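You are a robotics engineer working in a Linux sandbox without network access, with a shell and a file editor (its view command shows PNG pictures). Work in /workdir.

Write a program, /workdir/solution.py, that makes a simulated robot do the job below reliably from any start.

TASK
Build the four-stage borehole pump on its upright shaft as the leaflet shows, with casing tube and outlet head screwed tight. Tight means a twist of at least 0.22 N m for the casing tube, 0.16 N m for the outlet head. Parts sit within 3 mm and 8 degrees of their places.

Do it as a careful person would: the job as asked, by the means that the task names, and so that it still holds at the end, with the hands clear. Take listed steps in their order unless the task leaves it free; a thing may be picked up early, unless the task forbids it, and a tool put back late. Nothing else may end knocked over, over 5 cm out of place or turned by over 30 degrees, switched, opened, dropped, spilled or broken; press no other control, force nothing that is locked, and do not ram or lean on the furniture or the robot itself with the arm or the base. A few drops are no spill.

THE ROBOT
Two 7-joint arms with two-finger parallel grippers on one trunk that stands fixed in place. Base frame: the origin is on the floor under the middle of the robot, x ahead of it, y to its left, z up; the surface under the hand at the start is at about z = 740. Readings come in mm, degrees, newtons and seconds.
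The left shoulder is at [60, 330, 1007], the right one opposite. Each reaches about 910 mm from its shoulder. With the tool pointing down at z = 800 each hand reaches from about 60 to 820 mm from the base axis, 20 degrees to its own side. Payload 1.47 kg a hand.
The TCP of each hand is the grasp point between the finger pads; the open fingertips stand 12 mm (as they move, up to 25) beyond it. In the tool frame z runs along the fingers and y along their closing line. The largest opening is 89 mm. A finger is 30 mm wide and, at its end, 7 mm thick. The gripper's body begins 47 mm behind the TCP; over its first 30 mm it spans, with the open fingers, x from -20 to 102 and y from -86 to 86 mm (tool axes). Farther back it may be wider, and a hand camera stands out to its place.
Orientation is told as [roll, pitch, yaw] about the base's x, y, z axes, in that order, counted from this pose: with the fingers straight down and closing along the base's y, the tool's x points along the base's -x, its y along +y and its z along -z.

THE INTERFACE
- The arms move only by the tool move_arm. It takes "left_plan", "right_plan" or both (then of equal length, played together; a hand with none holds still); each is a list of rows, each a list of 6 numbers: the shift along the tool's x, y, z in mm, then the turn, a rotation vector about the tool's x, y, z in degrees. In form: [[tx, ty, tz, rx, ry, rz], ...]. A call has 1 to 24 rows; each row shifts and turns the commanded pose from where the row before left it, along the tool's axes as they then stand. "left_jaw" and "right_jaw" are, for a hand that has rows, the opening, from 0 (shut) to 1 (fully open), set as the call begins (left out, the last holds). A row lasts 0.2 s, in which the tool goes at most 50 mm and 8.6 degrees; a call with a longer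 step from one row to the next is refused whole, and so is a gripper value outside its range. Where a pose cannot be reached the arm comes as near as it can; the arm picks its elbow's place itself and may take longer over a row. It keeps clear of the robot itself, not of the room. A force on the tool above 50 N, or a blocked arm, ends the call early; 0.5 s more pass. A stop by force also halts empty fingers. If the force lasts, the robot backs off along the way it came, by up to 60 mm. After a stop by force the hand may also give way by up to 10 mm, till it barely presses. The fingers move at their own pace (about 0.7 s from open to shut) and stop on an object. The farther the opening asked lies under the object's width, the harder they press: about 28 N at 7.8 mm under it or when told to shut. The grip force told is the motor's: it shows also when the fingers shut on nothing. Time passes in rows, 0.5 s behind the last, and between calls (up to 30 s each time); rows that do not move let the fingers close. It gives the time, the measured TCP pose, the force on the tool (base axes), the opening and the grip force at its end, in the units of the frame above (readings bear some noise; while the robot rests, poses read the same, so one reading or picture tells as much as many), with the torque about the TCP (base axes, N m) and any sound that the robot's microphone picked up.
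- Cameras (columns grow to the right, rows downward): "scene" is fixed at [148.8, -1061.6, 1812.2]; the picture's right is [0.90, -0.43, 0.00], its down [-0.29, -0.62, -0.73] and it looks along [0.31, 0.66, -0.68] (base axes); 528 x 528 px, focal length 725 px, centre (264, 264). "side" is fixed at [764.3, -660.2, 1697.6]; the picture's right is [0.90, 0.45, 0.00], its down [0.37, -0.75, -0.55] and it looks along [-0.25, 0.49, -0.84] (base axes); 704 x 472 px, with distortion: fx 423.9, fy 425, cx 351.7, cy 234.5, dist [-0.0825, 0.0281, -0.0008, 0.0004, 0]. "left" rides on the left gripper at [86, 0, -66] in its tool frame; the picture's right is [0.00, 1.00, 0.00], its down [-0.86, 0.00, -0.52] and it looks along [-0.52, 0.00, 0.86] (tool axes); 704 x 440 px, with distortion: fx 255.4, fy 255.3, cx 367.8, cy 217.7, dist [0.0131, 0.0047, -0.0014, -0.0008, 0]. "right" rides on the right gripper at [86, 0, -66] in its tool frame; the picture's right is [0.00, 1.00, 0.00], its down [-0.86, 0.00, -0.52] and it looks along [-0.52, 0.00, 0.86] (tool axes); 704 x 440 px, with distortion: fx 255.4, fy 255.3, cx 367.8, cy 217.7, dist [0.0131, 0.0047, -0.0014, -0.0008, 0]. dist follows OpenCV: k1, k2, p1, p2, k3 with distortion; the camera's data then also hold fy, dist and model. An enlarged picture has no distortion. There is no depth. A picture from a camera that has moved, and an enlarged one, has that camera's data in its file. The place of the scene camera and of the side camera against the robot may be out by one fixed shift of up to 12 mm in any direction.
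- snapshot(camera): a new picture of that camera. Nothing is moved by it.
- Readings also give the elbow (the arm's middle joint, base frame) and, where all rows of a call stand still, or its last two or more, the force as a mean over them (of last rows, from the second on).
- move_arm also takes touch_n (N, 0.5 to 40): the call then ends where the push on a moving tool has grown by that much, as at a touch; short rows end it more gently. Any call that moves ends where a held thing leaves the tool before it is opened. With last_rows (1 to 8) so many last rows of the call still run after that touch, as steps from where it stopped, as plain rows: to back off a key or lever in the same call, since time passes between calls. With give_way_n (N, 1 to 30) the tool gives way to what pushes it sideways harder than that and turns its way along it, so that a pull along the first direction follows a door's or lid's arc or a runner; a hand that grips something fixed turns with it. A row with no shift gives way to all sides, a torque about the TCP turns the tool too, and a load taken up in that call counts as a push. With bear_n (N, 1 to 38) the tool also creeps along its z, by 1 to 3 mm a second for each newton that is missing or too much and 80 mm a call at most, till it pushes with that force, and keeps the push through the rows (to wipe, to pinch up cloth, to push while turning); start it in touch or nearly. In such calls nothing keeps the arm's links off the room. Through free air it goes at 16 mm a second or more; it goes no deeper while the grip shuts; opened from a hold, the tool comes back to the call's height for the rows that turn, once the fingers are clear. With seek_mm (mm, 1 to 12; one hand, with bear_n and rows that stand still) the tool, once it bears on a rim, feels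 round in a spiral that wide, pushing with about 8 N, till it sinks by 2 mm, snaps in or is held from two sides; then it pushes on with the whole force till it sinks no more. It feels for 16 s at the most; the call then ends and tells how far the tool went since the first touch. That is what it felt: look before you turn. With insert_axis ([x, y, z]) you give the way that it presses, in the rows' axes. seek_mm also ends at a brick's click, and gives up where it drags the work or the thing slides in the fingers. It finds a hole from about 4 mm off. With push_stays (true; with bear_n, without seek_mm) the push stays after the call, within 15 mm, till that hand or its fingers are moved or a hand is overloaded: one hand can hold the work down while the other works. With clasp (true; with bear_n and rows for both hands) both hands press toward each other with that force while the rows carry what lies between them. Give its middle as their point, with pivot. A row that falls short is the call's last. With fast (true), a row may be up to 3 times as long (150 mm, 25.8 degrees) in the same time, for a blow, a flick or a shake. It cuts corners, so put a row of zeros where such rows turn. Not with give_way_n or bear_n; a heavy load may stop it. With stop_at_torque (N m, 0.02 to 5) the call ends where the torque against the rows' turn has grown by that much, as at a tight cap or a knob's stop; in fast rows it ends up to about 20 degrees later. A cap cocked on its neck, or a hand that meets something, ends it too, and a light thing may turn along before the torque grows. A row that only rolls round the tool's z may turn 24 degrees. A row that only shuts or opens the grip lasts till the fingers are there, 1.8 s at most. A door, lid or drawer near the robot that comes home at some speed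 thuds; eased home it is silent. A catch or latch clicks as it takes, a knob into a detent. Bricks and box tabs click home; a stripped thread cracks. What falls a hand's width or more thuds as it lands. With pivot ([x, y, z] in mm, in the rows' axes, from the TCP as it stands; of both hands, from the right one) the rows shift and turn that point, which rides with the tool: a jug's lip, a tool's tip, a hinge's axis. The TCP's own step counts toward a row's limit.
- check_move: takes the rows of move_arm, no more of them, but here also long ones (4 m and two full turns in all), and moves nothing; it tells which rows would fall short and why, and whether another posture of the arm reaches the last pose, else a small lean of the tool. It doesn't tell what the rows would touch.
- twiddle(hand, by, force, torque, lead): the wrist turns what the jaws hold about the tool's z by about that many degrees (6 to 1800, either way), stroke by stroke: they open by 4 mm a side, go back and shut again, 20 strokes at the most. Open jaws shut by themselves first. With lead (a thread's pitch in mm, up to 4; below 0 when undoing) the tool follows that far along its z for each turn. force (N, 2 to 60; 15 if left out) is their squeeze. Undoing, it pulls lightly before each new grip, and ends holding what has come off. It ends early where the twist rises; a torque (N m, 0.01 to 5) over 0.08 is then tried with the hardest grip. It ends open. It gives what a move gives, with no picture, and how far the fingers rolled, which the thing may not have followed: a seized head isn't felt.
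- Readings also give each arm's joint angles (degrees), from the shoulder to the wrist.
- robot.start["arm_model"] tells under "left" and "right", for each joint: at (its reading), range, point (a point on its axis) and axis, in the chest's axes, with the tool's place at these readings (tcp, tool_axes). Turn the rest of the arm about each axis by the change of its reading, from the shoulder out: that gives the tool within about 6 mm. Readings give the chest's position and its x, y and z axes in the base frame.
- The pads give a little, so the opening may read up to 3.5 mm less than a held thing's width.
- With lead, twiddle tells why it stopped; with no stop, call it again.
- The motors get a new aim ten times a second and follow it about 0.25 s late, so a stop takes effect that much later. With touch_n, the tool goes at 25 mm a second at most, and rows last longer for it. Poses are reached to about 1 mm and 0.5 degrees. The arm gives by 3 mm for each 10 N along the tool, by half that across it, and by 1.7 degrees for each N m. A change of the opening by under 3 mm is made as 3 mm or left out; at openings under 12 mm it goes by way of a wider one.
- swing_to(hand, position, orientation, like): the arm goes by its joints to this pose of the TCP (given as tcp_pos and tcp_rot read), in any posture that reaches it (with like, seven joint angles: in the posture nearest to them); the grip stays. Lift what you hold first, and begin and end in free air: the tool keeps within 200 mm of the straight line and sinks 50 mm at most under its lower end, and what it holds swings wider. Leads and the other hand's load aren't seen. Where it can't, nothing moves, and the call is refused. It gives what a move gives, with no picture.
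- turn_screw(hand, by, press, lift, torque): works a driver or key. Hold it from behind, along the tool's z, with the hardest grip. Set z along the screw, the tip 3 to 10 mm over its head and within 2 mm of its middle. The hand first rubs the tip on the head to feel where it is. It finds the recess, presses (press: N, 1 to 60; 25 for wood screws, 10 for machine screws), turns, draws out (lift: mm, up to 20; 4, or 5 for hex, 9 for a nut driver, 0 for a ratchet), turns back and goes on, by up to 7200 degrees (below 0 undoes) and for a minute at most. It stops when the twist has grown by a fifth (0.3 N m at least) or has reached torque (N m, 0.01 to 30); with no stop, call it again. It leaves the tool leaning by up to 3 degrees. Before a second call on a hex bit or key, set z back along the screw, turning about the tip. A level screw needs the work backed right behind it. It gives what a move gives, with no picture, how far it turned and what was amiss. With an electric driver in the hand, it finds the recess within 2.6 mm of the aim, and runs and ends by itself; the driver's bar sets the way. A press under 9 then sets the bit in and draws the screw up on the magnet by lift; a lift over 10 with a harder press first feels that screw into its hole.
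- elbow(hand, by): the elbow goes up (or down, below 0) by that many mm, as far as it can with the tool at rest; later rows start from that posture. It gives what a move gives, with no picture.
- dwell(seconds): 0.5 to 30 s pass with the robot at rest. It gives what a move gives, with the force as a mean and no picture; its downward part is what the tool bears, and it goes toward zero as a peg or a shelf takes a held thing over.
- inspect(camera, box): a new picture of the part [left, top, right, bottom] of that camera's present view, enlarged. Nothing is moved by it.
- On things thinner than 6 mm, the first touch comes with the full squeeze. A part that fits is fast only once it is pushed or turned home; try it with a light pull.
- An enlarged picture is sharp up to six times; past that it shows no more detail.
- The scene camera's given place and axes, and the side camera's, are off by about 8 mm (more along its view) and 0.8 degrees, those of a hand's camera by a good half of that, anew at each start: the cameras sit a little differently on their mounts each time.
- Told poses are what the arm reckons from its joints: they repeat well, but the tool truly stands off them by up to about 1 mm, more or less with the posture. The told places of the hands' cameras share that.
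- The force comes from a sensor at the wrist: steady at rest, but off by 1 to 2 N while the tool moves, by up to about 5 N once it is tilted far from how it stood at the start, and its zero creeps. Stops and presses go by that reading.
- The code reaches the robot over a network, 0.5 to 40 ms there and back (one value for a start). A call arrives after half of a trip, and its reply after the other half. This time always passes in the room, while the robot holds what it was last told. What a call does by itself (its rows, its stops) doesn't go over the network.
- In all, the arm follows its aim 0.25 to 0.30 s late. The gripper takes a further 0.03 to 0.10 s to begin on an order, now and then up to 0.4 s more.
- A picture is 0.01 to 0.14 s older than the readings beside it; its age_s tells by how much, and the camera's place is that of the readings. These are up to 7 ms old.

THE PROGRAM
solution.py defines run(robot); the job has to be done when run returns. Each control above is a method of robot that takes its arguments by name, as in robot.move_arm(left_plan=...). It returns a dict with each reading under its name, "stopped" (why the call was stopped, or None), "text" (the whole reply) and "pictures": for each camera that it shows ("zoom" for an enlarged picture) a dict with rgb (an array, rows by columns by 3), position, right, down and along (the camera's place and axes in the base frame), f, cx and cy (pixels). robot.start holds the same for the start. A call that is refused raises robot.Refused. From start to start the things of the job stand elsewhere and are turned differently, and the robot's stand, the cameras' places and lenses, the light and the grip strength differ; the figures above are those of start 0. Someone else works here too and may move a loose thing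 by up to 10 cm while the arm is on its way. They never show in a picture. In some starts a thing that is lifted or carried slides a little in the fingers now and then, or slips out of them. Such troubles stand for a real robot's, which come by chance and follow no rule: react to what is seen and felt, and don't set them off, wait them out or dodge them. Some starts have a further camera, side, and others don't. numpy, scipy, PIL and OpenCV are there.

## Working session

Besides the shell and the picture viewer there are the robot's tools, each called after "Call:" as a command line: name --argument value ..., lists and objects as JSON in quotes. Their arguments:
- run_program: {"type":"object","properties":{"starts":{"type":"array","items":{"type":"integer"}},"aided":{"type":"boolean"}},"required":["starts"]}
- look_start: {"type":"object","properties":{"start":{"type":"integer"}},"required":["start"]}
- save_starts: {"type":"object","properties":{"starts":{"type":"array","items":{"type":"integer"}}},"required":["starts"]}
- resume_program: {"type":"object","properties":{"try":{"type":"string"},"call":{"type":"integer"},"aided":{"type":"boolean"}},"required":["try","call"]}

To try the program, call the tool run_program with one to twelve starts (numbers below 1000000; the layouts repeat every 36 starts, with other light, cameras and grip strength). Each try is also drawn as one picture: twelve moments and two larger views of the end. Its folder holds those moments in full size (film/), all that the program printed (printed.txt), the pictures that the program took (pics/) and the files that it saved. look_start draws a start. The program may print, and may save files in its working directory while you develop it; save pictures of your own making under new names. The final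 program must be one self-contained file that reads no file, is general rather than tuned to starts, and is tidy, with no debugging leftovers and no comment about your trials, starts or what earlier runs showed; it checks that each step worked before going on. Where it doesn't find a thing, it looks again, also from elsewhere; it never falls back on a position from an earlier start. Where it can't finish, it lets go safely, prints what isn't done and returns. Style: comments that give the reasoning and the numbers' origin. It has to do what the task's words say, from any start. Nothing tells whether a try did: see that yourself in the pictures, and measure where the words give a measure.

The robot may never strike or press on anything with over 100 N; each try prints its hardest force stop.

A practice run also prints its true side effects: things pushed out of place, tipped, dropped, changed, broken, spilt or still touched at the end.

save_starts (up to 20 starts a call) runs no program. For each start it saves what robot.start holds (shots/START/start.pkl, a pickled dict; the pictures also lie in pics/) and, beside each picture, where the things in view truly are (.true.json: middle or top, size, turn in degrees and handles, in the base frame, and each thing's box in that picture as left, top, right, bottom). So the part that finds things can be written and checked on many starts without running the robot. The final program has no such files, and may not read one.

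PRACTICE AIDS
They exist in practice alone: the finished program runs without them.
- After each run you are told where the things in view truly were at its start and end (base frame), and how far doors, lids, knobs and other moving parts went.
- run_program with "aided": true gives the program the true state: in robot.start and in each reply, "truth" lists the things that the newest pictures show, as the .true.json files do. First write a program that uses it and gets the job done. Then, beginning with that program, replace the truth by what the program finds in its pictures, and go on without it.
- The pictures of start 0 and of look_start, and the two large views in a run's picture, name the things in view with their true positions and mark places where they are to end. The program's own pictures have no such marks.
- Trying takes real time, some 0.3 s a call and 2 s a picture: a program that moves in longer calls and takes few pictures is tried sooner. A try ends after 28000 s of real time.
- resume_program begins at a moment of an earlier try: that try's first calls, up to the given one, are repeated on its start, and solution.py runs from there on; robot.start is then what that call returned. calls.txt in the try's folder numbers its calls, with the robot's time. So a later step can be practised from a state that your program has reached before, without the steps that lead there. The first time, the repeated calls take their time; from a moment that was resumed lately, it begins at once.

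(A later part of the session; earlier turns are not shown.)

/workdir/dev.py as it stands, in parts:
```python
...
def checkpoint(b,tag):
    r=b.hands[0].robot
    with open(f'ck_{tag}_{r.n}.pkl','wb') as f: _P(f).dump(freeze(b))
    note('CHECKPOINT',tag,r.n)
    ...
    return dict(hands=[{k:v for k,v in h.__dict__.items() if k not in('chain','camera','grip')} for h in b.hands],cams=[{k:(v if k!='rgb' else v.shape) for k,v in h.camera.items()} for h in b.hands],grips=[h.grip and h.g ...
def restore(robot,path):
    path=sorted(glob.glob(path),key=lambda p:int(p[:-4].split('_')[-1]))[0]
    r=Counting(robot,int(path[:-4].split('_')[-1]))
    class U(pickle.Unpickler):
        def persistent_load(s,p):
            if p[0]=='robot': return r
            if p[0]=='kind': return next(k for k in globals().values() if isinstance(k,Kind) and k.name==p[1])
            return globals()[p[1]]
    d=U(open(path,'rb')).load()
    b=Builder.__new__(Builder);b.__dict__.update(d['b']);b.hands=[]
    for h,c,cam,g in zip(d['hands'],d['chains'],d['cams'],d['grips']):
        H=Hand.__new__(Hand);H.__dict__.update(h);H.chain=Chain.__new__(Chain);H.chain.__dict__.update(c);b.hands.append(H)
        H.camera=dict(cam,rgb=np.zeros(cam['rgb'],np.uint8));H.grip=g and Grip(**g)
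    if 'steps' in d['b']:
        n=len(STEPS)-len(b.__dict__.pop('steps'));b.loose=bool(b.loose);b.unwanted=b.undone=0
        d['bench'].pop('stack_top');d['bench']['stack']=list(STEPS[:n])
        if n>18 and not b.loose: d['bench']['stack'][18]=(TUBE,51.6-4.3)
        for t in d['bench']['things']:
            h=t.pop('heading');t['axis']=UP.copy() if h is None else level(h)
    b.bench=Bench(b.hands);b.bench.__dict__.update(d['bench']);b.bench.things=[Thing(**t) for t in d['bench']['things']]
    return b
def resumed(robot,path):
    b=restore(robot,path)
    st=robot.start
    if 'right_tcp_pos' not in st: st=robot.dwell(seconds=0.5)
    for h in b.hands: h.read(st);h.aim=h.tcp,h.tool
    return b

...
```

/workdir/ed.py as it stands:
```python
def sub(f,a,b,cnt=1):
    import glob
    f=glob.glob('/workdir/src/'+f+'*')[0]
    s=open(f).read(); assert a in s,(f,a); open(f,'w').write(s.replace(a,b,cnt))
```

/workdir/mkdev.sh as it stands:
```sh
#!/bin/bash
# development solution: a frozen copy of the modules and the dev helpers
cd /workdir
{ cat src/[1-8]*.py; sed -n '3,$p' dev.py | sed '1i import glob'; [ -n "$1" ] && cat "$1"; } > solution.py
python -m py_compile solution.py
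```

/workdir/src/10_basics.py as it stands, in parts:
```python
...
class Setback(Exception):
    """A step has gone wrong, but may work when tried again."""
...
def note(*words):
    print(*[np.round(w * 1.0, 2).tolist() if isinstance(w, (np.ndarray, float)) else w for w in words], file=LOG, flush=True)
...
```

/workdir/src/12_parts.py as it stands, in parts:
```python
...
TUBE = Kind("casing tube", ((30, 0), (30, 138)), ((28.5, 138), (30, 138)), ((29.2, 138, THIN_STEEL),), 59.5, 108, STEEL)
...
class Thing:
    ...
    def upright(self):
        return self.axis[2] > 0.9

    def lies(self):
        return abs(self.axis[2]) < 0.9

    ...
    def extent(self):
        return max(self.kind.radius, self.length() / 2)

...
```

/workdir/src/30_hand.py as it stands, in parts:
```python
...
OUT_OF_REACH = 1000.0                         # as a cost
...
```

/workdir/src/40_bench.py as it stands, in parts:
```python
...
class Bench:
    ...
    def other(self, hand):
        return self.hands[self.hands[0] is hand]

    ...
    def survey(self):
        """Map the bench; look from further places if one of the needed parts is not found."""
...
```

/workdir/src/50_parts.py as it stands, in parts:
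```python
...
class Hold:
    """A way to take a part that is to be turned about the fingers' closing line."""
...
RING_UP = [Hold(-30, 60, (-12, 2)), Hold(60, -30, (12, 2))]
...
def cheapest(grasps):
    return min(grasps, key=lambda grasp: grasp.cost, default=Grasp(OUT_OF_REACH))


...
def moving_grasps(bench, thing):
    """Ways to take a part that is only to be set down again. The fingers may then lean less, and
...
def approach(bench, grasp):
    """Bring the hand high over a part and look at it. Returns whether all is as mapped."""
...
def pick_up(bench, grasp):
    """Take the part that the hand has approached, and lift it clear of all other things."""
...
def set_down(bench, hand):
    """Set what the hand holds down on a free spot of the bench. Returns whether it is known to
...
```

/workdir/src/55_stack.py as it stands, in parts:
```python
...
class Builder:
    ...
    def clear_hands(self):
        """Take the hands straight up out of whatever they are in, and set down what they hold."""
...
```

```bash
cd /workdir; python - <<'E'
from ed import sub
sub('30','''        # The head is an octagon, which the jaws may meet across its corners.
        if not -2 <''','''        # The pads give by up to 3.5 mm. The head is an octagon, which they may meet across its corners.
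        if not -3.5 <''')
sub('50','''HEAD_DOWN = [Hold(44, -27, (0, 8)), Hold(62, -9, (0, 8))]
''','''HEAD_DOWN = [Hold(44, -27, (0, 8)), Hold(62, -9, (0, 8))]
# A fallen part that cannot be turned where it lies is first taken to a better spot.
AS_IT_LIES = [Hold(0, 0, (0, 4))]
''')
sub('50','holds.get(thing.kind, RING_UP))','holds.get(thing.kind, RING_UP) + AS_IT_LIES)')
sub('50','''            axis = thing.axis @ tools[i]
            if thing.lies() and senses[i] < 0:
                # Where its top is known, this stands it on its head, and it has to be turned again.
                axis, costs[i] = (axis, costs[i] + 40) if thing.sure else (-axis, costs[i])
''','''            axis = thing.axis @ tools[i] * (-1 if senses[i] < 0 and thing.lies() and not thing.sure else 1)
            if thing.lies() and axis @ upward < 0.3:
                costs[i] += 40                # it will have to be turned again
''')
sub('55','''            if grasp.cost >= OUT_OF_REACH:
                raise Setback("it cannot be reached")
''','''            if grasp.cost > 60:
                # It may have fallen against another part, which then has to go first.
                near = [other for other in bench.things if other.kind is not kind
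                        and any(np.linalg.norm(other.foot - thing.foot) < other.extent() + 70 for thing in things)]
                grasp = cheapest([grasp, *(grasp for other in near for grasp in moving_grasps(bench, other))])
            if grasp.cost >= OUT_OF_REACH:
                raise Setback("it cannot be reached")
''')
sub('55','moved = grasp.thing.upright()','moved = grasp.thing in things and grasp.thing.upright()')
E
cat > e8.py <<'E'

def run(robot):
    b=resumed(robot,'/workdir/runs/046_start1/ck_end_200.pkl');bench=b.bench
    bench.trays=[];bench.survey()
    for i in range(9):
        bad=[t for t in bench.things if not t.upright() and t.kind is not TUBE]
        if not bad: break
        try:
            g=cheapest(g for t in bad for g in moving_grasps(bench,t))
            if g.cost>900: note('NONE');break
            if approach(bench,g):
                pick_up(bench,g)
                set_down(bench,g.hand)
                bench.survey()
            bench.tried=[]
        except (Setback,robot.Refused) as e:
            note('SETBACK',e);b.clear_hands();bench.survey()
    checkpoint(b,'end')
E
sed -i 's/^def restore(robot,path):/def restore(robot,path):\n    global Thing/' dev.py; sed -i '/^    global Thing/d' dev.py; ./mkdev.sh e8.py
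```

```text
(no output)
```

Call:
resume_program --try "046_start1" --call 200

```text
start 1: the program crashed; ended at 322 s after 0 calls; force stops 0; side effects: none; picture: runs/047_start1/film.png
truly, at the start (base frame, mm): strainer ring middle [769.0, 168.0, 753.0], turned -165.0 degrees; thrust spacer middle [424.0, -100.0, 746.0], turned -156.0 degrees; stage cup middle [539.0, -60.0, 748.0], turned 16.0 degrees; stage impeller middle [455.0, -252.0, 750.0], turned -165.0 degrees; stage diffuser middle [690.0, -26.0, 746.0], turned -6.0 degrees; stage cup middle [663.0, 90.0, 748.0], turned -6.0 degrees; stage impeller middle [316.0, -144.0, 750.0], turned 72.0 degrees; stage diffuser middle [777.0, -315.0, 746.0], turned -16.0 degrees; stage cup middle [629.0, 244.0, 748.0], turned -131.0 degrees; stage impeller middle [660.0, -134.0, 750.0], turned -172.0 degrees; stage diffuser middle [770.0, -86.0, 746.0], turned -105.0 degrees; stage cup middle [518.0, 227.0, 748.0], turned -135.0 degrees; stage impeller middle [543.0, -186.0, 750.0], turned -14.0 degrees; stage diffuser middle [658.0, -242.0, 746.0], turned 127.0 degrees; bearing sleeve middle [407.0, 207.0, 745.0], turned 161.0 degrees; bearing spider middle [501.0, 133.0, 749.0], turned -23.0 degrees
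truly, at the end (base frame, mm): strainer ring middle [769.0, 168.0, 753.0], turned -165.0 degrees; thrust spacer middle [424.0, -100.0, 746.0], turned -156.0 degrees; stage cup middle [539.0, -60.0, 748.0], turned 16.0 degrees; stage impeller middle [484.0, 369.0, 753.0], turned 73.0 degrees; stage diffuser middle [690.0, -26.0, 746.0], turned -6.0 degrees; stage cup middle [663.0, 90.0, 748.0], turned -6.0 degrees; stage impeller middle [623.0, -399.0, 753.0], turned 34.0 degrees; stage diffuser middle [777.0, -315.0, 746.0], turned -16.0 degrees; stage cup middle [629.0, 244.0, 748.0], turned -131.0 degrees; stage impeller middle [441.0, -217.0, 753.0], turned -50.0 degrees; stage diffuser middle [770.0, -86.0, 746.0], turned -105.0 degrees; stage cup middle [518.0, 227.0, 748.0], turned -135.0 degrees; stage impeller middle [543.0, -186.0, 750.0], turned -14.0 degrees; stage diffuser middle [658.0, -242.0, 746.0], turned 127.0 degrees; bearing sleeve middle [407.0, 207.0, 745.0], turned 161.0 degrees; bearing spider middle [501.0, 133.0, 749.0], turned -23.0 degrees
Traceback (most recent call last):
  File "solution.py", line 1803, in run
    b=resumed(robot,'/workdir/runs/046_start1/ck_end_200.pkl');bench=b.bench
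  File "solution.py", line 1793, in resumed
    b=restore(robot,path)
  File "solution.py", line 1790, in restore
    b.bench=Bench(b.hands);b.bench.__dict__.update(d['bench']);b.bench.things=[Thing(**t) for t in d['bench']['things']]
                                                                               ~~~~~^^^^^
TypeError: Thing.__init__() got an unexpected keyword argument 'bad'
```

```bash
cd /workdir; ls; wc -l src/*; cat dev.py; cat mkdev.sh; cat e8.py; ls runs | tail -20
```

```text
__pycache__
cal0.py
cal012.pkl
dev.py
dr.py
e1.py
e2.py
e3.py
e4.py
e5.py
e6.py
e7.py
e8.py
ed.py
exp_tube.py
lg.sh
lib0.py
log.txt
m2.py
map0.pkl
map11.pkl
map13.pkl
map2.pkl
map3.pkl
map5.pkl
map6.pkl
map9.pkl
meas.py
mkdev.sh
mont.py
pics
pk.py
runs
shots
solution.py
src
src_v0
src_v1
src_v2
start0
t1.py
t2.py
t3.py
t4.py
t5.py
t6.py
t7.py
tl.sh
tr.py
v
   82 src/10_basics.py
  135 src/12_parts.py
  138 src/15_view.py
   93 src/17_fit.py
  142 src/18_find.py
   59 src/20_chain.py
   62 src/25_room.py
  284 src/30_hand.py
  160 src/40_bench.py
  228 src/50_parts.py
  337 src/55_stack.py
 1720 total
import glob
for _f in sorted(glob.glob('/workdir/src/[1-8]*.py')): exec(compile(open(_f).read(),_f,'exec'))
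import json,time,pickle,os
def pic(f):
    j=json.load(open(f[:-4]+'.json'));j['rgb']=cv2.imread(f)[...,::-1].copy();return j
def load(f,fix=np.zeros(6),wood=np.array([150.,125,105])):
    return View(pic(f),fix,wood)
class Fake:
    Refused=ValueError
    def __init__(s,n=0):
        s.start=pickle.load(open(f'/workdir/shots/{n}/start.pkl','rb'))
def truth(s):
    names={}
    for f in glob.glob(f'/workdir/shots/{s}/pics/*.true.json'):
        for t in json.load(open(f))['things']:
            names[(t['name'],tuple(t['centre']))]=t
    return list(names.values())
np.set_printoptions(precision=2,suppress=True,linewidth=200)
def bench_of(s):
    f=Fake(s);B=Bench([Hand(f,'right'),Hand(f,'left')])
    T,B.axis,B.leaflet,B.fixtures=pickle.load(open(f'/workdir/map{s}.pkl','rb'))
    K={k.name:k for k in LOOSE_KINDS};B.things=[Thing(K[n],p,UP.copy() if h is None else level(h)) for n,p,h in T];return B
import re
def calib(d):
    o={}
    for l in open(d+'/log.txt'):
        if l.startswith('calibrated'):
            a=re.findall(r'\[.*?\]',l);o[l.split()[1]]=(np.array(eval(a[0])),np.array(eval(a[1])))
    return o
class Counting:
    """counts the calls, so that checkpoints know their number"""
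    def __init__(s,robot,n=0): s.r=robot;s.n=n;s.start=robot.start;s.Refused=robot.Refused
    def __getattr__(s,k):
        f=getattr(s.r,k)
        def g(**a):
            o=f(**a);s.n+=1
            return o
        return g
import io
class _P(pickle.Pickler):
    def persistent_id(s,o):
        if isinstance(o,Counting): return ('robot',)
        if isinstance(o,Kind): return ('kind',o.name)
        if isinstance(o,type) and globals().get(o.__name__) is o and o.__module__ not in ('numpy',): return ('cls',o.__name__)
def checkpoint(b,tag):
    r=b.hands[0].robot
    with open(f'ck_{tag}_{r.n}.pkl','wb') as f: _P(f).dump(freeze(b))
    note('CHECKPOINT',tag,r.n)
def freeze(b):
    B=dict(b.bench.__dict__);B.pop('hands');B['things']=[dict(t.__dict__) for t in B['things']];B['lifted']=[]
    return dict(hands=[{k:v for k,v in h.__dict__.items() if k not in('chain','camera','grip')} for h in b.hands],cams=[{k:(v if k!='rgb' else v.shape) for k,v in h.camera.items()} for h in b.hands],grips=[h.grip and h.grip.__dict__ for h in b.hands],chains=[h.chain.__dict__ for h in b.hands],bench=B,b={k:v for k,v in b.__dict__.items() if k not in('hands','bench')})
def restore(robot,path):
    path=sorted(glob.glob(path),key=lambda p:int(p[:-4].split('_')[-1]))[0]
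    r=Counting(robot,int(path[:-4].split('_')[-1]))
    class U(pickle.Unpickler):
        def persistent_load(s,p):
            if p[0]=='robot': return r
            if p[0]=='kind': return next(k for k in globals().values() if isinstance(k,Kind) and k.name==p[1])
            return globals()[p[1]]
    d=U(open(path,'rb')).load()
    b=Builder.__new__(Builder);b.__dict__.update(d['b']);b.hands=[]
    for h,c,cam,g in zip(d['hands'],d['chains'],d['cams'],d['grips']):
        H=Hand.__new__(Hand);H.__dict__.update(h);H.chain=Chain.__new__(Chain);H.chain.__dict__.update(c);b.hands.append(H)
        H.camera=dict(cam,rgb=np.zeros(cam['rgb'],np.uint8));H.grip=g and Grip(**g)
    if 'steps' in d['b']:
        n=len(STEPS)-len(b.__dict__.pop('steps'));b.loose=bool(b.loose);b.unwanted=b.undone=0
        d['bench'].pop('stack_top');d['bench']['stack']=list(STEPS[:n])
        if n>18 and not b.loose: d['bench']['stack'][18]=(TUBE,51.6-4.3)
        for t in d['bench']['things']:
            h=t.pop('heading');t['axis']=UP.copy() if h is None else level(h)
    b.bench=Bench(b.hands);b.bench.__dict__.update(d['bench']);b.bench.things=[Thing(**t) for t in d['bench']['things']]
    return b
def resumed(robot,path):
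    b=restore(robot,path)
    st=robot.start
    if 'right_tcp_pos' not in st: st=robot.dwell(seconds=0.5)
    for h in b.hands: h.read(st);h.aim=h.tcp,h.tool
    return b

def which(robot):
    return min(range(20),key=lambda n:np.linalg.norm(np.array(Fake(n).start['right_tcp_pos'])-robot.start['right_tcp_pos']))
#!/bin/bash
# development solution: a frozen copy of the modules and the dev helpers
cd /workdir
{ cat src/[1-8]*.py; sed -n '3,$p' dev.py | sed '1i import glob'; [ -n "$1" ] && cat "$1"; } > solution.py
python -m py_compile solution.py

def run(robot):
    b=resumed(robot,'/workdir/runs/046_start1/ck_end_200.pkl');bench=b.bench
    bench.trays=[];bench.survey()
    for i in range(9):
        bad=[t for t in bench.things if not t.upright() and t.kind is not TUBE]
        if not bad: break
        try:
            g=cheapest(g for t in bad for g in moving_grasps(bench,t))
            if g.cost>900: note('NONE');break
            if approach(bench,g):
                pick_up(bench,g)
                set_down(bench,g.hand)
                bench.survey()
            bench.tried=[]
        except (Setback,robot.Refused) as e:
            note('SETBACK',e);b.clear_hands();bench.survey()
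    checkpoint(b,'end')
040_start2
040_start7
041_start0
041_start11
041_start5
041_start6
042_start9
043_start0
043_start11
043_start5
044_start0
044_start12
044_start6
045_start12
045_start2
045_start4
045_start9
046_start1
046_start7
047_start1
```

```bash
cd /workdir; cat src/10_basics.py src/12_parts.py src/15_view.py src/17_fit.py
```

```text
"""Builds the four-stage borehole pump.

The hands' cameras are calibrated on the grain of the bench, which is then mapped. Each part is
picked up with leaning fingers, so that the hand's camera looks straight down on it; the part and
the shaft are measured from one pose, and the part is taken down till it touches at the height
that it should have. The casing tube is first stood on end. Tube and head are screwed down from
above to a torque. After any setback the hands are cleared, the bench is mapped anew and the step
is tried again.

Lengths are in mm and angles in degrees; places are in the robot's base frame.
"""
import itertools
from collections import Counter
from dataclasses import dataclass, field, replace
from functools import cached_property

import cv2
import numpy as np
from scipy.ndimage import maximum_filter
from scipy.optimize import least_squares
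from scipy.spatial.distance import cdist
from scipy.spatial.transform import Rotation

BENCH = 740.0       # height of the bench top, from the task
UP = np.array([0.0, 0.0, 1.0])


class Setback(Exception):
    """A step has gone wrong, but may work when tried again."""


# dev{
LOG = open("log.txt", "w")
def note(*words):
    print(*[np.round(w * 1.0, 2).tolist() if isinstance(w, (np.ndarray, float)) else w for w in words], file=LOG, flush=True)
def note_move(what, hand, reply, *more):
    g = lambda k: np.array(reply[hand.name + "_" + k], float)
    why = reply["stopped"] or ""
    why = "TOUCH" if "changed by as much as was asked" in why else why[:400]
    note("  " + what, hand.name, getattr(hand.robot, "n", ""), reply["t"], *more, "tcp", g("tcp_pos"), "err", g("tcp_pos") - hand.aim[0], "j", np.round(g("joint angles")).astype(int).tolist(), "F", g("contact_force"), "w", float(g("grip_width")), why, "")
    heard = [l for l in reply["text"].split("\n") if "sound" in l or "hear" in l or "thud" in l]
    if heard or why not in ("", "TOUCH"): note("  EVENT", reply["t"], g("tcp_pos"), why[:150], heard)
# }dev
# ------------------------------------------------------------------ geometry

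def unit(vector):
    return vector / np.linalg.norm(vector, axis=-1, keepdims=True)


def wrap(angle, period=360.0):
    return (angle + period / 2) % period - period / 2


def level(heading):
    """Horizontal unit vector at this angle from the base's x axis."""
    a = np.radians(heading)
    return np.stack([np.cos(a), np.sin(a), np.zeros_like(a)], -1)


def bearing(vector):
    return np.degrees(np.arctan2(vector[..., 1], vector[..., 0]))


def turn(rotation_vector):
    """Rotation matrix of a rotation vector in degrees."""
    return Rotation.from_rotvec(np.asarray(rotation_vector, float), degrees=True).as_matrix()


def turn_of(matrix):
    return Rotation.from_matrix(matrix).as_rotvec(degrees=True)


def attitude(heading, lean):
    """Tool axes (as columns) with level closing line and the fingers leaning from straight
    down towards the heading. The hand's camera is then on the heading's side, on top."""
    ahead, t = level(heading), np.radians(np.asarray(lean, float))[..., None]
    x, z = ahead * np.cos(t) + UP * np.sin(t), ahead * np.sin(t) - UP * np.cos(t)
    return np.stack([x, np.cross(z, x), z], -1)


def at_height(point, z):
    return np.array([point[0], point[1], z], float)


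# --------------------------------------------------------------------- parts

# Colours as ranges of lightness, red over green and blue over green, against the wood's.
WOOD = (-1.0, 0.35), (-0.13, 0.13), (-0.13, 0.15)
BLUE = (-0.6, 0.6), (-1.2, -0.25), (0.25, 1.0)
RED = (-0.7, 0.5), (0.2, 1.3), (-0.3, 0.3)
GREEN = (-0.5, 0.6), (-1.6, -0.35), (-0.7, -0.05)
BRASS = (-0.7, 0.9), (-0.2, 0.35), (-1.0, -0.07)
WHITE = (0.25, 1.2), (-0.25, 0.05), (-0.06, 0.25)
IVORY = (0.25, 1.2), (-0.25, 0.05), (-0.2, 0.25)
GREY = (-0.1, 0.9), (-0.25, 0.05), (0.0, 0.25)
BLACK = (-1.8, -0.1), (-0.25, 0.0), (0.04, 0.25)
GLOSSY_BLACK = (-1.8, 0.2), (-0.25, 0.05), (0.0, 0.25)
SHADE = (-2.5, 0.1), (-0.25, 0.3), (-0.7, 0.25)
SLATE = (-0.7, 0.4), (-0.5, -0.1), (0.1, 0.4)
STEEL = (0.15, 1.5), (-0.3, 0.0), (0.0, 0.3)
THIN_STEEL = (-0.3, 1.5), (-0.3, 0.02), (0.02, 0.3)


@dataclass(frozen=True, eq=False)
class Kind:
    """A kind of round part. Measures are in mm, from pictures; heights count from its foot."""
    name: str
    profile: tuple      # corners (radius, height) of the convex shape that wraps it, from its foot up
    rings: tuple        # round edges (radius, height) that show from above, the clearest first
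    bands: tuple        # (radius, height, colour) of places that tell it from the other kinds
    width: float = 0    # across the wall by which it is held for fitting
    low: float = 0      # the lowest that a finger's corner then comes
    side: tuple = ()    # its colour when it has fallen over
    underside: tuple = ()       # round edges that show when it stands on its head, if they are others

    @cached_property
    def radius(self):
        return max(radius for radius, _ in self.profile)

    @cached_property
    def height(self):
        return self.profile[-1][1]

    def ends_alike(self):
        return len(self.profile) == 2

    def wall(self):
        """The heights between which it is widest."""
        return np.array([height for radius, height in self.profile if radius == self.radius])

    def reach(self, cosine):
        """How far it reaches from its middle in a direction at this cosine to its axis."""
        sine = np.sqrt(max(1 - cosine ** 2, 0))
        return max(radius * sine + (height - self.height / 2) * cosine for radius, height in self.profile)

    def toppled(self, heading):
        """Its axis when it has fallen over: it then lies on the last stretch of its profile."""
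        wider, higher = np.subtract(self.profile[-1], self.profile[-2])
        return unit(higher * level(heading) + wider * UP)


STRAINER = Kind("strainer ring", ((29.5, 0), (29.5, 26)), ((28.2, 26), (29.6, 26)),
                ((28.85, 26, THIN_STEEL), (18, 0, SHADE)), 59, 15, STEEL)
SPACER = Kind("thrust spacer", ((8.3, 0), (8.3, 12)), ((6.2, 11.5), (8.3, 11.5)),
              ((7.3, 11.5, BRASS), (2, 6, SHADE)), 16.5, 2.5, BRASS)
CUP = Kind("stage cup", ((22, 0), (27, 3), (27, 15.5)), ((24.1, 15), (27, 15), (9.5, 3)),
           ((25.5, 15, GLOSSY_BLACK),), 54, 4.5, BLACK, ((27, 12.2), (23.8, 12.2), (22, 15), (11.7, 15)))
IMPELLER = Kind("stage impeller", ((5.6, 0), (21.5, 0), (21.5, 8), (8.2, 21)), ((21.5, 7.7), (12, 8), (5.4, 21)),
                ((15, 8, WHITE), (19.5, 8, WHITE)), 16.5, 11, IVORY)
DIFFUSER = Kind("stage diffuser", ((22, 0), (27, 3), (27, 11.5)), ((24, 11.3), (27, 11.3), (8.9, 3.8)),
                ((25.5, 11.3, BLUE),), 54, 4, BLUE, ((27, 8), (23.7, 8), (21.9, 11), (10.8, 11), (9, 8)))
SLEEVE = Kind("bearing sleeve", ((8.1, 0), (8.1, 11)), ((6, 11), (8.1, 11)),
              ((7, 11, WHITE), (2, 6, SHADE)), 16, 2.5, WHITE)
SPIDER = Kind("bearing spider", ((22, 0), (27, 3), (27, 18.5)), ((24, 18.5), (27, 18.5), (12.5, 14), (8.6, 14)),
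              ((25.5, 18.5, RED),), 54, 5, RED, ((27, 15), (23.7, 15), (21, 17.5), (12.5, 16)))
SEAT = Kind("valve seat", ((22, 0), (27, 3), (27, 12.5)), ((23.8, 12.5), (27, 12.5), (19, 10.5), (11.8, 7.5)),
            ((25.5, 12.5, GREY), (15, 9, GREY)), 54, 4, GREY,
            ((27, 9.5), (23.8, 9.5), (21.9, 12.5), (13.6, 12.5), (11.8, 9.5)))
POPPET = Kind("poppet", ((10.5, 0), (17.5, 7), (17.5, 8.5), (6, 21)), ((17.5, 8.5), (5.1, 21)),
              ((12, 8.5, GREEN),), 12, 12, GREEN)
HEAD = Kind("outlet head", ((26.2, 0), (29.8, 7), (29.8, 17), (21, 43)), ((12.8, 43), (20, 43), (24.3, 21), (29.8, 17)),
            ((20, 43, BRASS), (5, 40, SHADE)), 42, 27, BRASS, ((19.7, 42.5), (26.1, 42.5), (29.6, 35), (13.1, 22)))
TUBE = Kind("casing tube", ((30, 0), (30, 138)), ((28.5, 138), (30, 138)), ((29.2, 138, THIN_STEEL),), 59.5, 108, STEEL)
BASE = Kind("pump base", ((62, 0), (62, 60)), ((24, 60), (26.5, 60)), ((15, 48, BRASS), (50, 8, SLATE)))

LOOSE_KINDS = TUBE, HEAD, STRAINER, SPIDER, DIFFUSER, SEAT, CUP, IMPELLER, POPPET, SPACER, SLEEVE  # dev

# The shaft is a hexagon with a tapered tip; the impellers' bores are hexagons, too.
SHAFT_TOP, SHAFT_RADIUS = 157.0, 6.0
TIP_APOTHEM, BORE_APOTHEM = 2.65, 5.35
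PLATE_WIDTH, PLATE_HEIGHT = 120.0, 5.0

# The leaflet's steps, with the height above the bench at which each part's foot comes to rest.
# Tube and head rest on their threads there, and go 4 mm lower as they are screwed down.
STEPS = [(STRAINER, 22.0), (SPACER, 48.0),
         *((kind, first + 22 * stage) for stage in range(4)
           for kind, first in ((CUP, 57.2), (IMPELLER, 60.0), (DIFFUSER, 69.8))),
         (SLEEVE, 148.3), (SPIDER, 144.5), (SEAT, 160.3), (POPPET, 164.0), (TUBE, 51.6), (HEAD, 178.6)]
LEAFLET_WIDTH, LEAFLET_HEIGHT, LEAFLET_LEAN = 420.0, 270.0, 30.0
TIGHT = {TUBE: 0.22, HEAD: 0.16}              # N m, from the task
THREAD_LEAD, THREAD_TRAVEL = 1.5, 4.3


@dataclass(eq=False)
class Thing:
    """A part on the bench."""
    kind: Kind
    foot: np.ndarray                          # the point under its middle
    axis: np.ndarray = field(default_factory=UP.copy)     # the way that its own top faces
    score: float = 1.0
    sure: bool = False                        # whether it is known which end of the axis is the top

    def upright(self):
        return self.axis[2] > 0.9

    def lies(self):
        return abs(self.axis[2]) < 0.9

    def middle(self):
        return self.foot + self.kind.reach(-self.axis[2]) * UP

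    def top(self):
        return self.middle()[2] + self.kind.reach(self.axis[2]) - BENCH

    def length(self):
        """As seen from above, along the way that its axis heads."""
        return 2 * max(self.kind.reach(sign * np.hypot(*self.axis[:2])) for sign in (1, -1))

    def extent(self):
        return max(self.kind.radius, self.length() / 2)

    def rings(self):
        return self.kind.rings if self.upright() or not self.kind.underside else self.kind.underside

    def focus(self):
        """The point at which a picture of it is aimed."""
        return self.middle() if self.lies() else self.foot + self.rings()[0][1] * UP


# ------------------------------------------------------------------ pictures

class View:
    """An enlarged, and so undistorted, picture with its camera.

    `mount` corrects the camera's told place (mm) and axes (degrees). `wood` is the bench's
    colour to this camera: colours are judged against it, which takes out light and colour cast."""

    def __init__(self, picture, mount, wood):
        self.rgb = picture["rgb"]
        self.tone = np.log((self.rgb + 10.0) / (wood + 10.0)).astype(np.float32)
        self.size = np.array(self.rgb.shape[1::-1])
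        self.told_place = np.array(picture["position"], float)
        axes = np.array([picture["right"], picture["down"], picture["along"]], float).T
        self.told_axes = Rotation.from_matrix(axes).as_matrix()
        # The told centre counts from the corner of a pixel, array indices from its middle.
        self.lens = np.array([[picture["f"], 0, picture["cx"] - 0.5],
                              [0, picture["f"], picture["cy"] - 0.5], [0, 0, 1]])
        self.slopes = edge_tensor(self.tone)
        self.correct(mount)

    def correct(self, mount):
        self.place = self.told_place + self.told_axes @ mount[:3]
        self.axes = self.told_axes @ turn(mount[3:6])

    def project(self, points):
        local = (np.asarray(points, float) - self.place) @ self.axes @ self.lens.T
        return local[..., :2] / np.maximum(local[..., 2:], 1e-3)

    def on_plane(self, pixels, z):
        rays = np.c_[pixels, np.ones(len(pixels))] @ np.linalg.inv(self.lens).T @ self.axes.T
        return self.place + rays * ((z - self.place[2]) / rays[:, 2:])

    def shows(self, points, margin=2):
        pixels = self.project(points)
        return ((pixels > margin) & (pixels < self.size - 1 - margin)).all(-1)

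    def pixel_size(self, point):
        """Millimetres to a pixel at that point."""
        return (point - self.place) @ self.axes[:, 2] / self.lens[0, 0]

    def plan(self, corner, shape, z, scale=1.0):
        """The level plane at height z redrawn as a map (columns along x, rows along y, `scale`
        mm to a pixel), and the part of that map which the picture covers."""
        steps = np.column_stack([[scale, 0, 0], [0, scale, 0], at_height(corner, z) - self.place])
        matrix, flags = self.lens @ self.axes.T @ steps, cv2.INTER_LINEAR | cv2.WARP_INVERSE_MAP
        shrink = scale * self.lens[0, 0] / (self.place[2] - z)
        tone = cv2.GaussianBlur(self.tone, (0, 0), shrink / 2.5) if shrink > 1.5 else self.tone
        size = (int(shape[0]), int(shape[1]))
        seen = cv2.warpPerspective(np.full(tone.shape[:2], 255, np.uint8), matrix, size, flags=flags)
        return cv2.warpPerspective(tone, matrix, size, flags=flags, borderMode=cv2.BORDER_REPLICATE), seen == 255


def edge_tensor(tone):
    """For each pixel the squared slope of the colours: as a vector at twice the slope's angle,
    so that dark-to-light and light-to-dark edges are alike, and as its whole size."""
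    # The wood's grain and shadows are mostly in lightness, so changes of hue weigh more.
    smooth = cv2.GaussianBlur(colour(tone) * np.float32([1.5, 2, 2]), (0, 0), 0.8)
    dx, dy = (cv2.Sobel(smooth, cv2.CV_32F, *order, scale=1 / 8) for order in ((1, 0), (0, 1)))
    xx, yy, xy = (cv2.transform(product, np.ones((1, 3))) for product in (dx * dx, dy * dy, dx * dy))
    return cv2.GaussianBlur(np.dstack([xx - yy, 2 * xy, xx + yy]), (0, 0), 0.6)


def sample(image, pixels):
    """Bilinear values of an image at an array of pixels."""
    flat = pixels.reshape(-1, pixels.shape[-2], 2).astype(np.float32)
    values = cv2.remap(image, flat, None, cv2.INTER_LINEAR, borderMode=cv2.BORDER_REPLICATE)
    return values.reshape(pixels.shape[:-1] + image.shape[2:])


def colour(tone):
    """Lightness, red over green and blue over green of a tone, all as logarithms against wood."""
    return np.stack([tone.mean(-1), tone[..., 0] - tone[..., 1], tone[..., 2] - tone[..., 1]], -1)


def is_wood(tone):
    return (np.abs(colour(cv2.GaussianBlur(tone, (0, 0), 1.5))) < [0.5, 0.1, 0.14]).all(-1)


# --------------------------------------------------------------- calibration

FIELD = np.array([[270.0, -700.0], [960.0, 620.0]])      # corners of the bench within reach


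def match_grain(views, search):
    """Pixels that show the same speck of wood in two views, as (view, view, pixels, pixels)."""
    half, scale = 12, 0.8                     # patches of 20 mm
    reach = half + int(search / scale)
    maps, pairs = [], []
    for view in views:
        tone, seen = view.plan(FIELD[0], (FIELD[1] - FIELD[0]) / scale, BENCH, scale)
        grain = cv2.GaussianBlur(tone.mean(2), (0, 0), 1) - cv2.GaussianBlur(tone.mean(2), (0, 0), 5)
        bare = cv2.erode((is_wood(tone) & seen).astype(np.uint8), np.ones((2 * half + 7,) * 2), borderValue=0)
        bare[:reach] = bare[-reach:] = bare[:, :reach] = bare[:, -reach:] = 0
        maps.append((grain, bare))
    for a, b in itertools.combinations(range(len(views)), 2):
        specks = cv2.goodFeaturesToTrack(maps[a][0], 60, 0.05, half, mask=maps[a][1] & maps[b][1], blockSize=9)
        found = []
        for x, y in np.reshape([] if specks is None else specks, (-1, 2)).astype(int):
            likeness = cv2.matchTemplate(maps[b][0][y - reach:y + reach + 1, x - reach:x + reach + 1],
                                         maps[a][0][y - half:y + half + 1, x - half:x + half + 1],
                                         cv2.TM_CCOEFF_NORMED)
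            _, best, _, (u, v) = cv2.minMaxLoc(likeness)
            if best > 0.8 and 0 < min(u, v) and max(u, v) < len(likeness) - 1:
                offset = summit(likeness[v - 1:v + 2, u - 1:u + 2])
                if np.abs(offset).max() < 1:
                    found.append([[x, y], np.array([x + u, y + v]) + half - reach + offset])
        if len(found) > 3:
            points = np.insert(FIELD[0] + scale * np.array(found), 2, BENCH, -1)
            pairs.append((views[a], views[b], views[a].project(points[:, 0]), views[b].project(points[:, 1])))
    return pairs


def summit(w):
    """Where the paraboloid through 3 by 3 values has its top, from their middle."""
    twist = (w[2, 2] + w[0, 0] - w[0, 2] - w[2, 0]) / 4
    bend = np.array([[w[1, 2] + w[1, 0] - 2 * w[1, 1], twist], [twist, w[2, 1] + w[0, 1] - 2 * w[1, 1]]])
    return -np.linalg.pinv(bend) @ [w[1, 2] - w[1, 0], w[2, 1] - w[0, 1]] / 2


def find_mount(views):
    """The camera's error on its mount: the one at which views from different headings and leans
    agree on where the wood's specks are. The views are corrected by it. Also returns the median
    disagreement that is left, in mm."""
    def misses(mount):
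        for view in views:
            view.correct(mount)
        apart = [(a.on_plane(in_a, BENCH) - b.on_plane(in_b, BENCH))[:, :2].ravel() for a, b, in_a, in_b in pairs]
        return np.concatenate(apart + [mount / [50, 50, 50, 5, 5, 5]])

    mount = np.zeros(6)
    for search in (20, 4):                    # the told mount can put a speck 15 mm off
        pairs = match_grain(views, search)
        mount = least_squares(misses, mount, loss="soft_l1", f_scale=0.3).x
    left = np.abs(misses(mount))
    return mount, np.median(left) if len(left) > 200 else np.inf


# ------------------------------------------------- fitting outlines to edges

FAINT_EDGE = 0.05       # slope of the log colours per pixel at which an edge counts half


def on_edges(view, points, onward, slopes, power=1.0):
    """How well curves lie on edges that run their way, per point. `onward` is each point moved
    a little along its curve. With power 1 any clear edge counts as 1, whatever its contrast;
    with a lower power strong edges count more, which makes the best place stand out sharper."""
    pixels = view.project(points)
    dx, dy = np.moveaxis(unit(view.project(onward) - pixels + 1e-9), -1, 0)
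    slope = sample(slopes, pixels)
    across = slope[..., 0] * (dy * dy - dx * dx) - slope[..., 1] * 2 * dx * dy
    inside = ((pixels > 1) & (pixels < view.size - 2)).all(-1)
    return inside * across / (slope[..., 2] + FAINT_EDGE ** 2) ** power


def fit(views, outline, start, reach, rounds=4):
    """The values at which outline(values, view) lies best on the views' edges, and a score of
    up to 1. It searches a grid within `reach` of the start (the first value is in mm), then
    ever finer ones; edges are widened to suit each grid, so that none falls between its points."""
    best, step = np.array(start, float), np.array(reach, float) / 3
    grid = np.array(list(itertools.product(*[range(-3, 4) if size else [0] for size in step])))
    for _ in range(rounds):
        values, total = best + grid * step, 0
        for view in views:
            points, onward = outline(values, view)
            blur = 0.4 * step[0] / view.pixel_size(points[len(grid) // 2].mean(0))
            slopes = cv2.GaussianBlur(view.slopes, (0, 0), blur) if blur > 0.5 else view.slopes
            total = total + on_edges(view, points, onward, slopes, 0.75).mean(-1)
        best, step = values[np.argmax(total)], step / 3
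    curves = [(view, *outline(best[None], view)) for view in views]
    # Several views may each show a piece of it, as long as they make up a whole.
    shown = max(sum(view.shows(points).mean() for view, points, _ in curves), 1)
    return best, sum(on_edges(*curve, curve[0].slopes).mean() for curve in curves) / shown


def circle(radius, height, count=48):
    return radius * level(np.arange(count) * 360 / count) + height * UP


def round_outline(rings):
    """Outline of level circles (radius, height) round an upright axis; values: its foot."""
    return arcs_outline(np.vstack([circle(radius, height) for radius, height in rings]))


def arcs_outline(shape):
    """The same for any points on such circles."""
    return lambda feet, view: (feet[:, None] + shape, feet[:, None] + shape @ turn(UP).T)


def held_outline(kind, across):
    """The arcs of a part that show between fingers which close along `across`."""
    shape = np.vstack([circle(radius, height, 96) for radius, height in kind.rings])
    return arcs_outline(shape[np.abs(shape @ across) < kind.width / 2 - 1])


def polygon_outline(sides, apothem):
    """Outline of a level regular polygon; values: its middle and the heading of one of its flats."""
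    along = np.tile(np.linspace(-0.8, 0.8, 9), sides)[:, None] * apothem * np.tan(np.pi / sides)

    def outline(values, view):
        normals = values[:, 3:] + np.repeat(np.arange(sides) * 360 / sides, 9)
        points = values[:, None, :3] + apothem * level(normals) + along * level(normals + 90)
        return points, points + 0.1 * level(normals + 90)
    return outline


def lying_outline(kind):
    """Outline of a part that has fallen over; values: the point under its middle, and its axis's heading."""
    rise, ends = kind.toppled(0.0)[2], kind.wall()
    face_up = rise < -0.5                     # it then shows whole circles, but not its top
    count = 0 if face_up else int(np.clip(16 * np.ptp(ends) / (np.pi * kind.radius), 3, 24))
    # Each point has a radius, a height, a share of the way round, and runs either round or along.
    arcs = [(*corner, share, 1) for corner in kind.profile[:-1 if face_up else None] for share in np.linspace(-0.95, 0.95, 16)]
    flanks = [(kind.radius, height, side, 0) for side in (-1, 1) for height in np.linspace(*ends, count + 2)[1:-1]]
    radii, heights, shares, on_arc = np.array(arcs + flanks).T[..., None]

    def outline(values, view):
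        middle = values[:, None, :3] + kind.reach(-rise) * UP
        axis, across = kind.toppled(values[:, 3:]), level(values[:, 3:] + 90)
        over = np.cross(axis, across)
        # Seen along the axis, the camera stands at this angle round the part, and sees this far round.
        aside, above = (np.sum((view.place - middle) * way, -1, keepdims=True) for way in (across, over))
        half = np.pi if face_up else np.arccos(np.minimum(kind.radius / np.hypot(above, aside), 1))

        def surface(heights, shares):
            angle = np.arctan2(above, aside) + half * shares
            return middle + axis * (heights - kind.height / 2) + radii * (across * np.cos(angle) + over * np.sin(angle))
        return surface(heights, shares), surface(heights + 0.1 * (1 - on_arc), shares + 0.01 * on_arc)
    return outline
```

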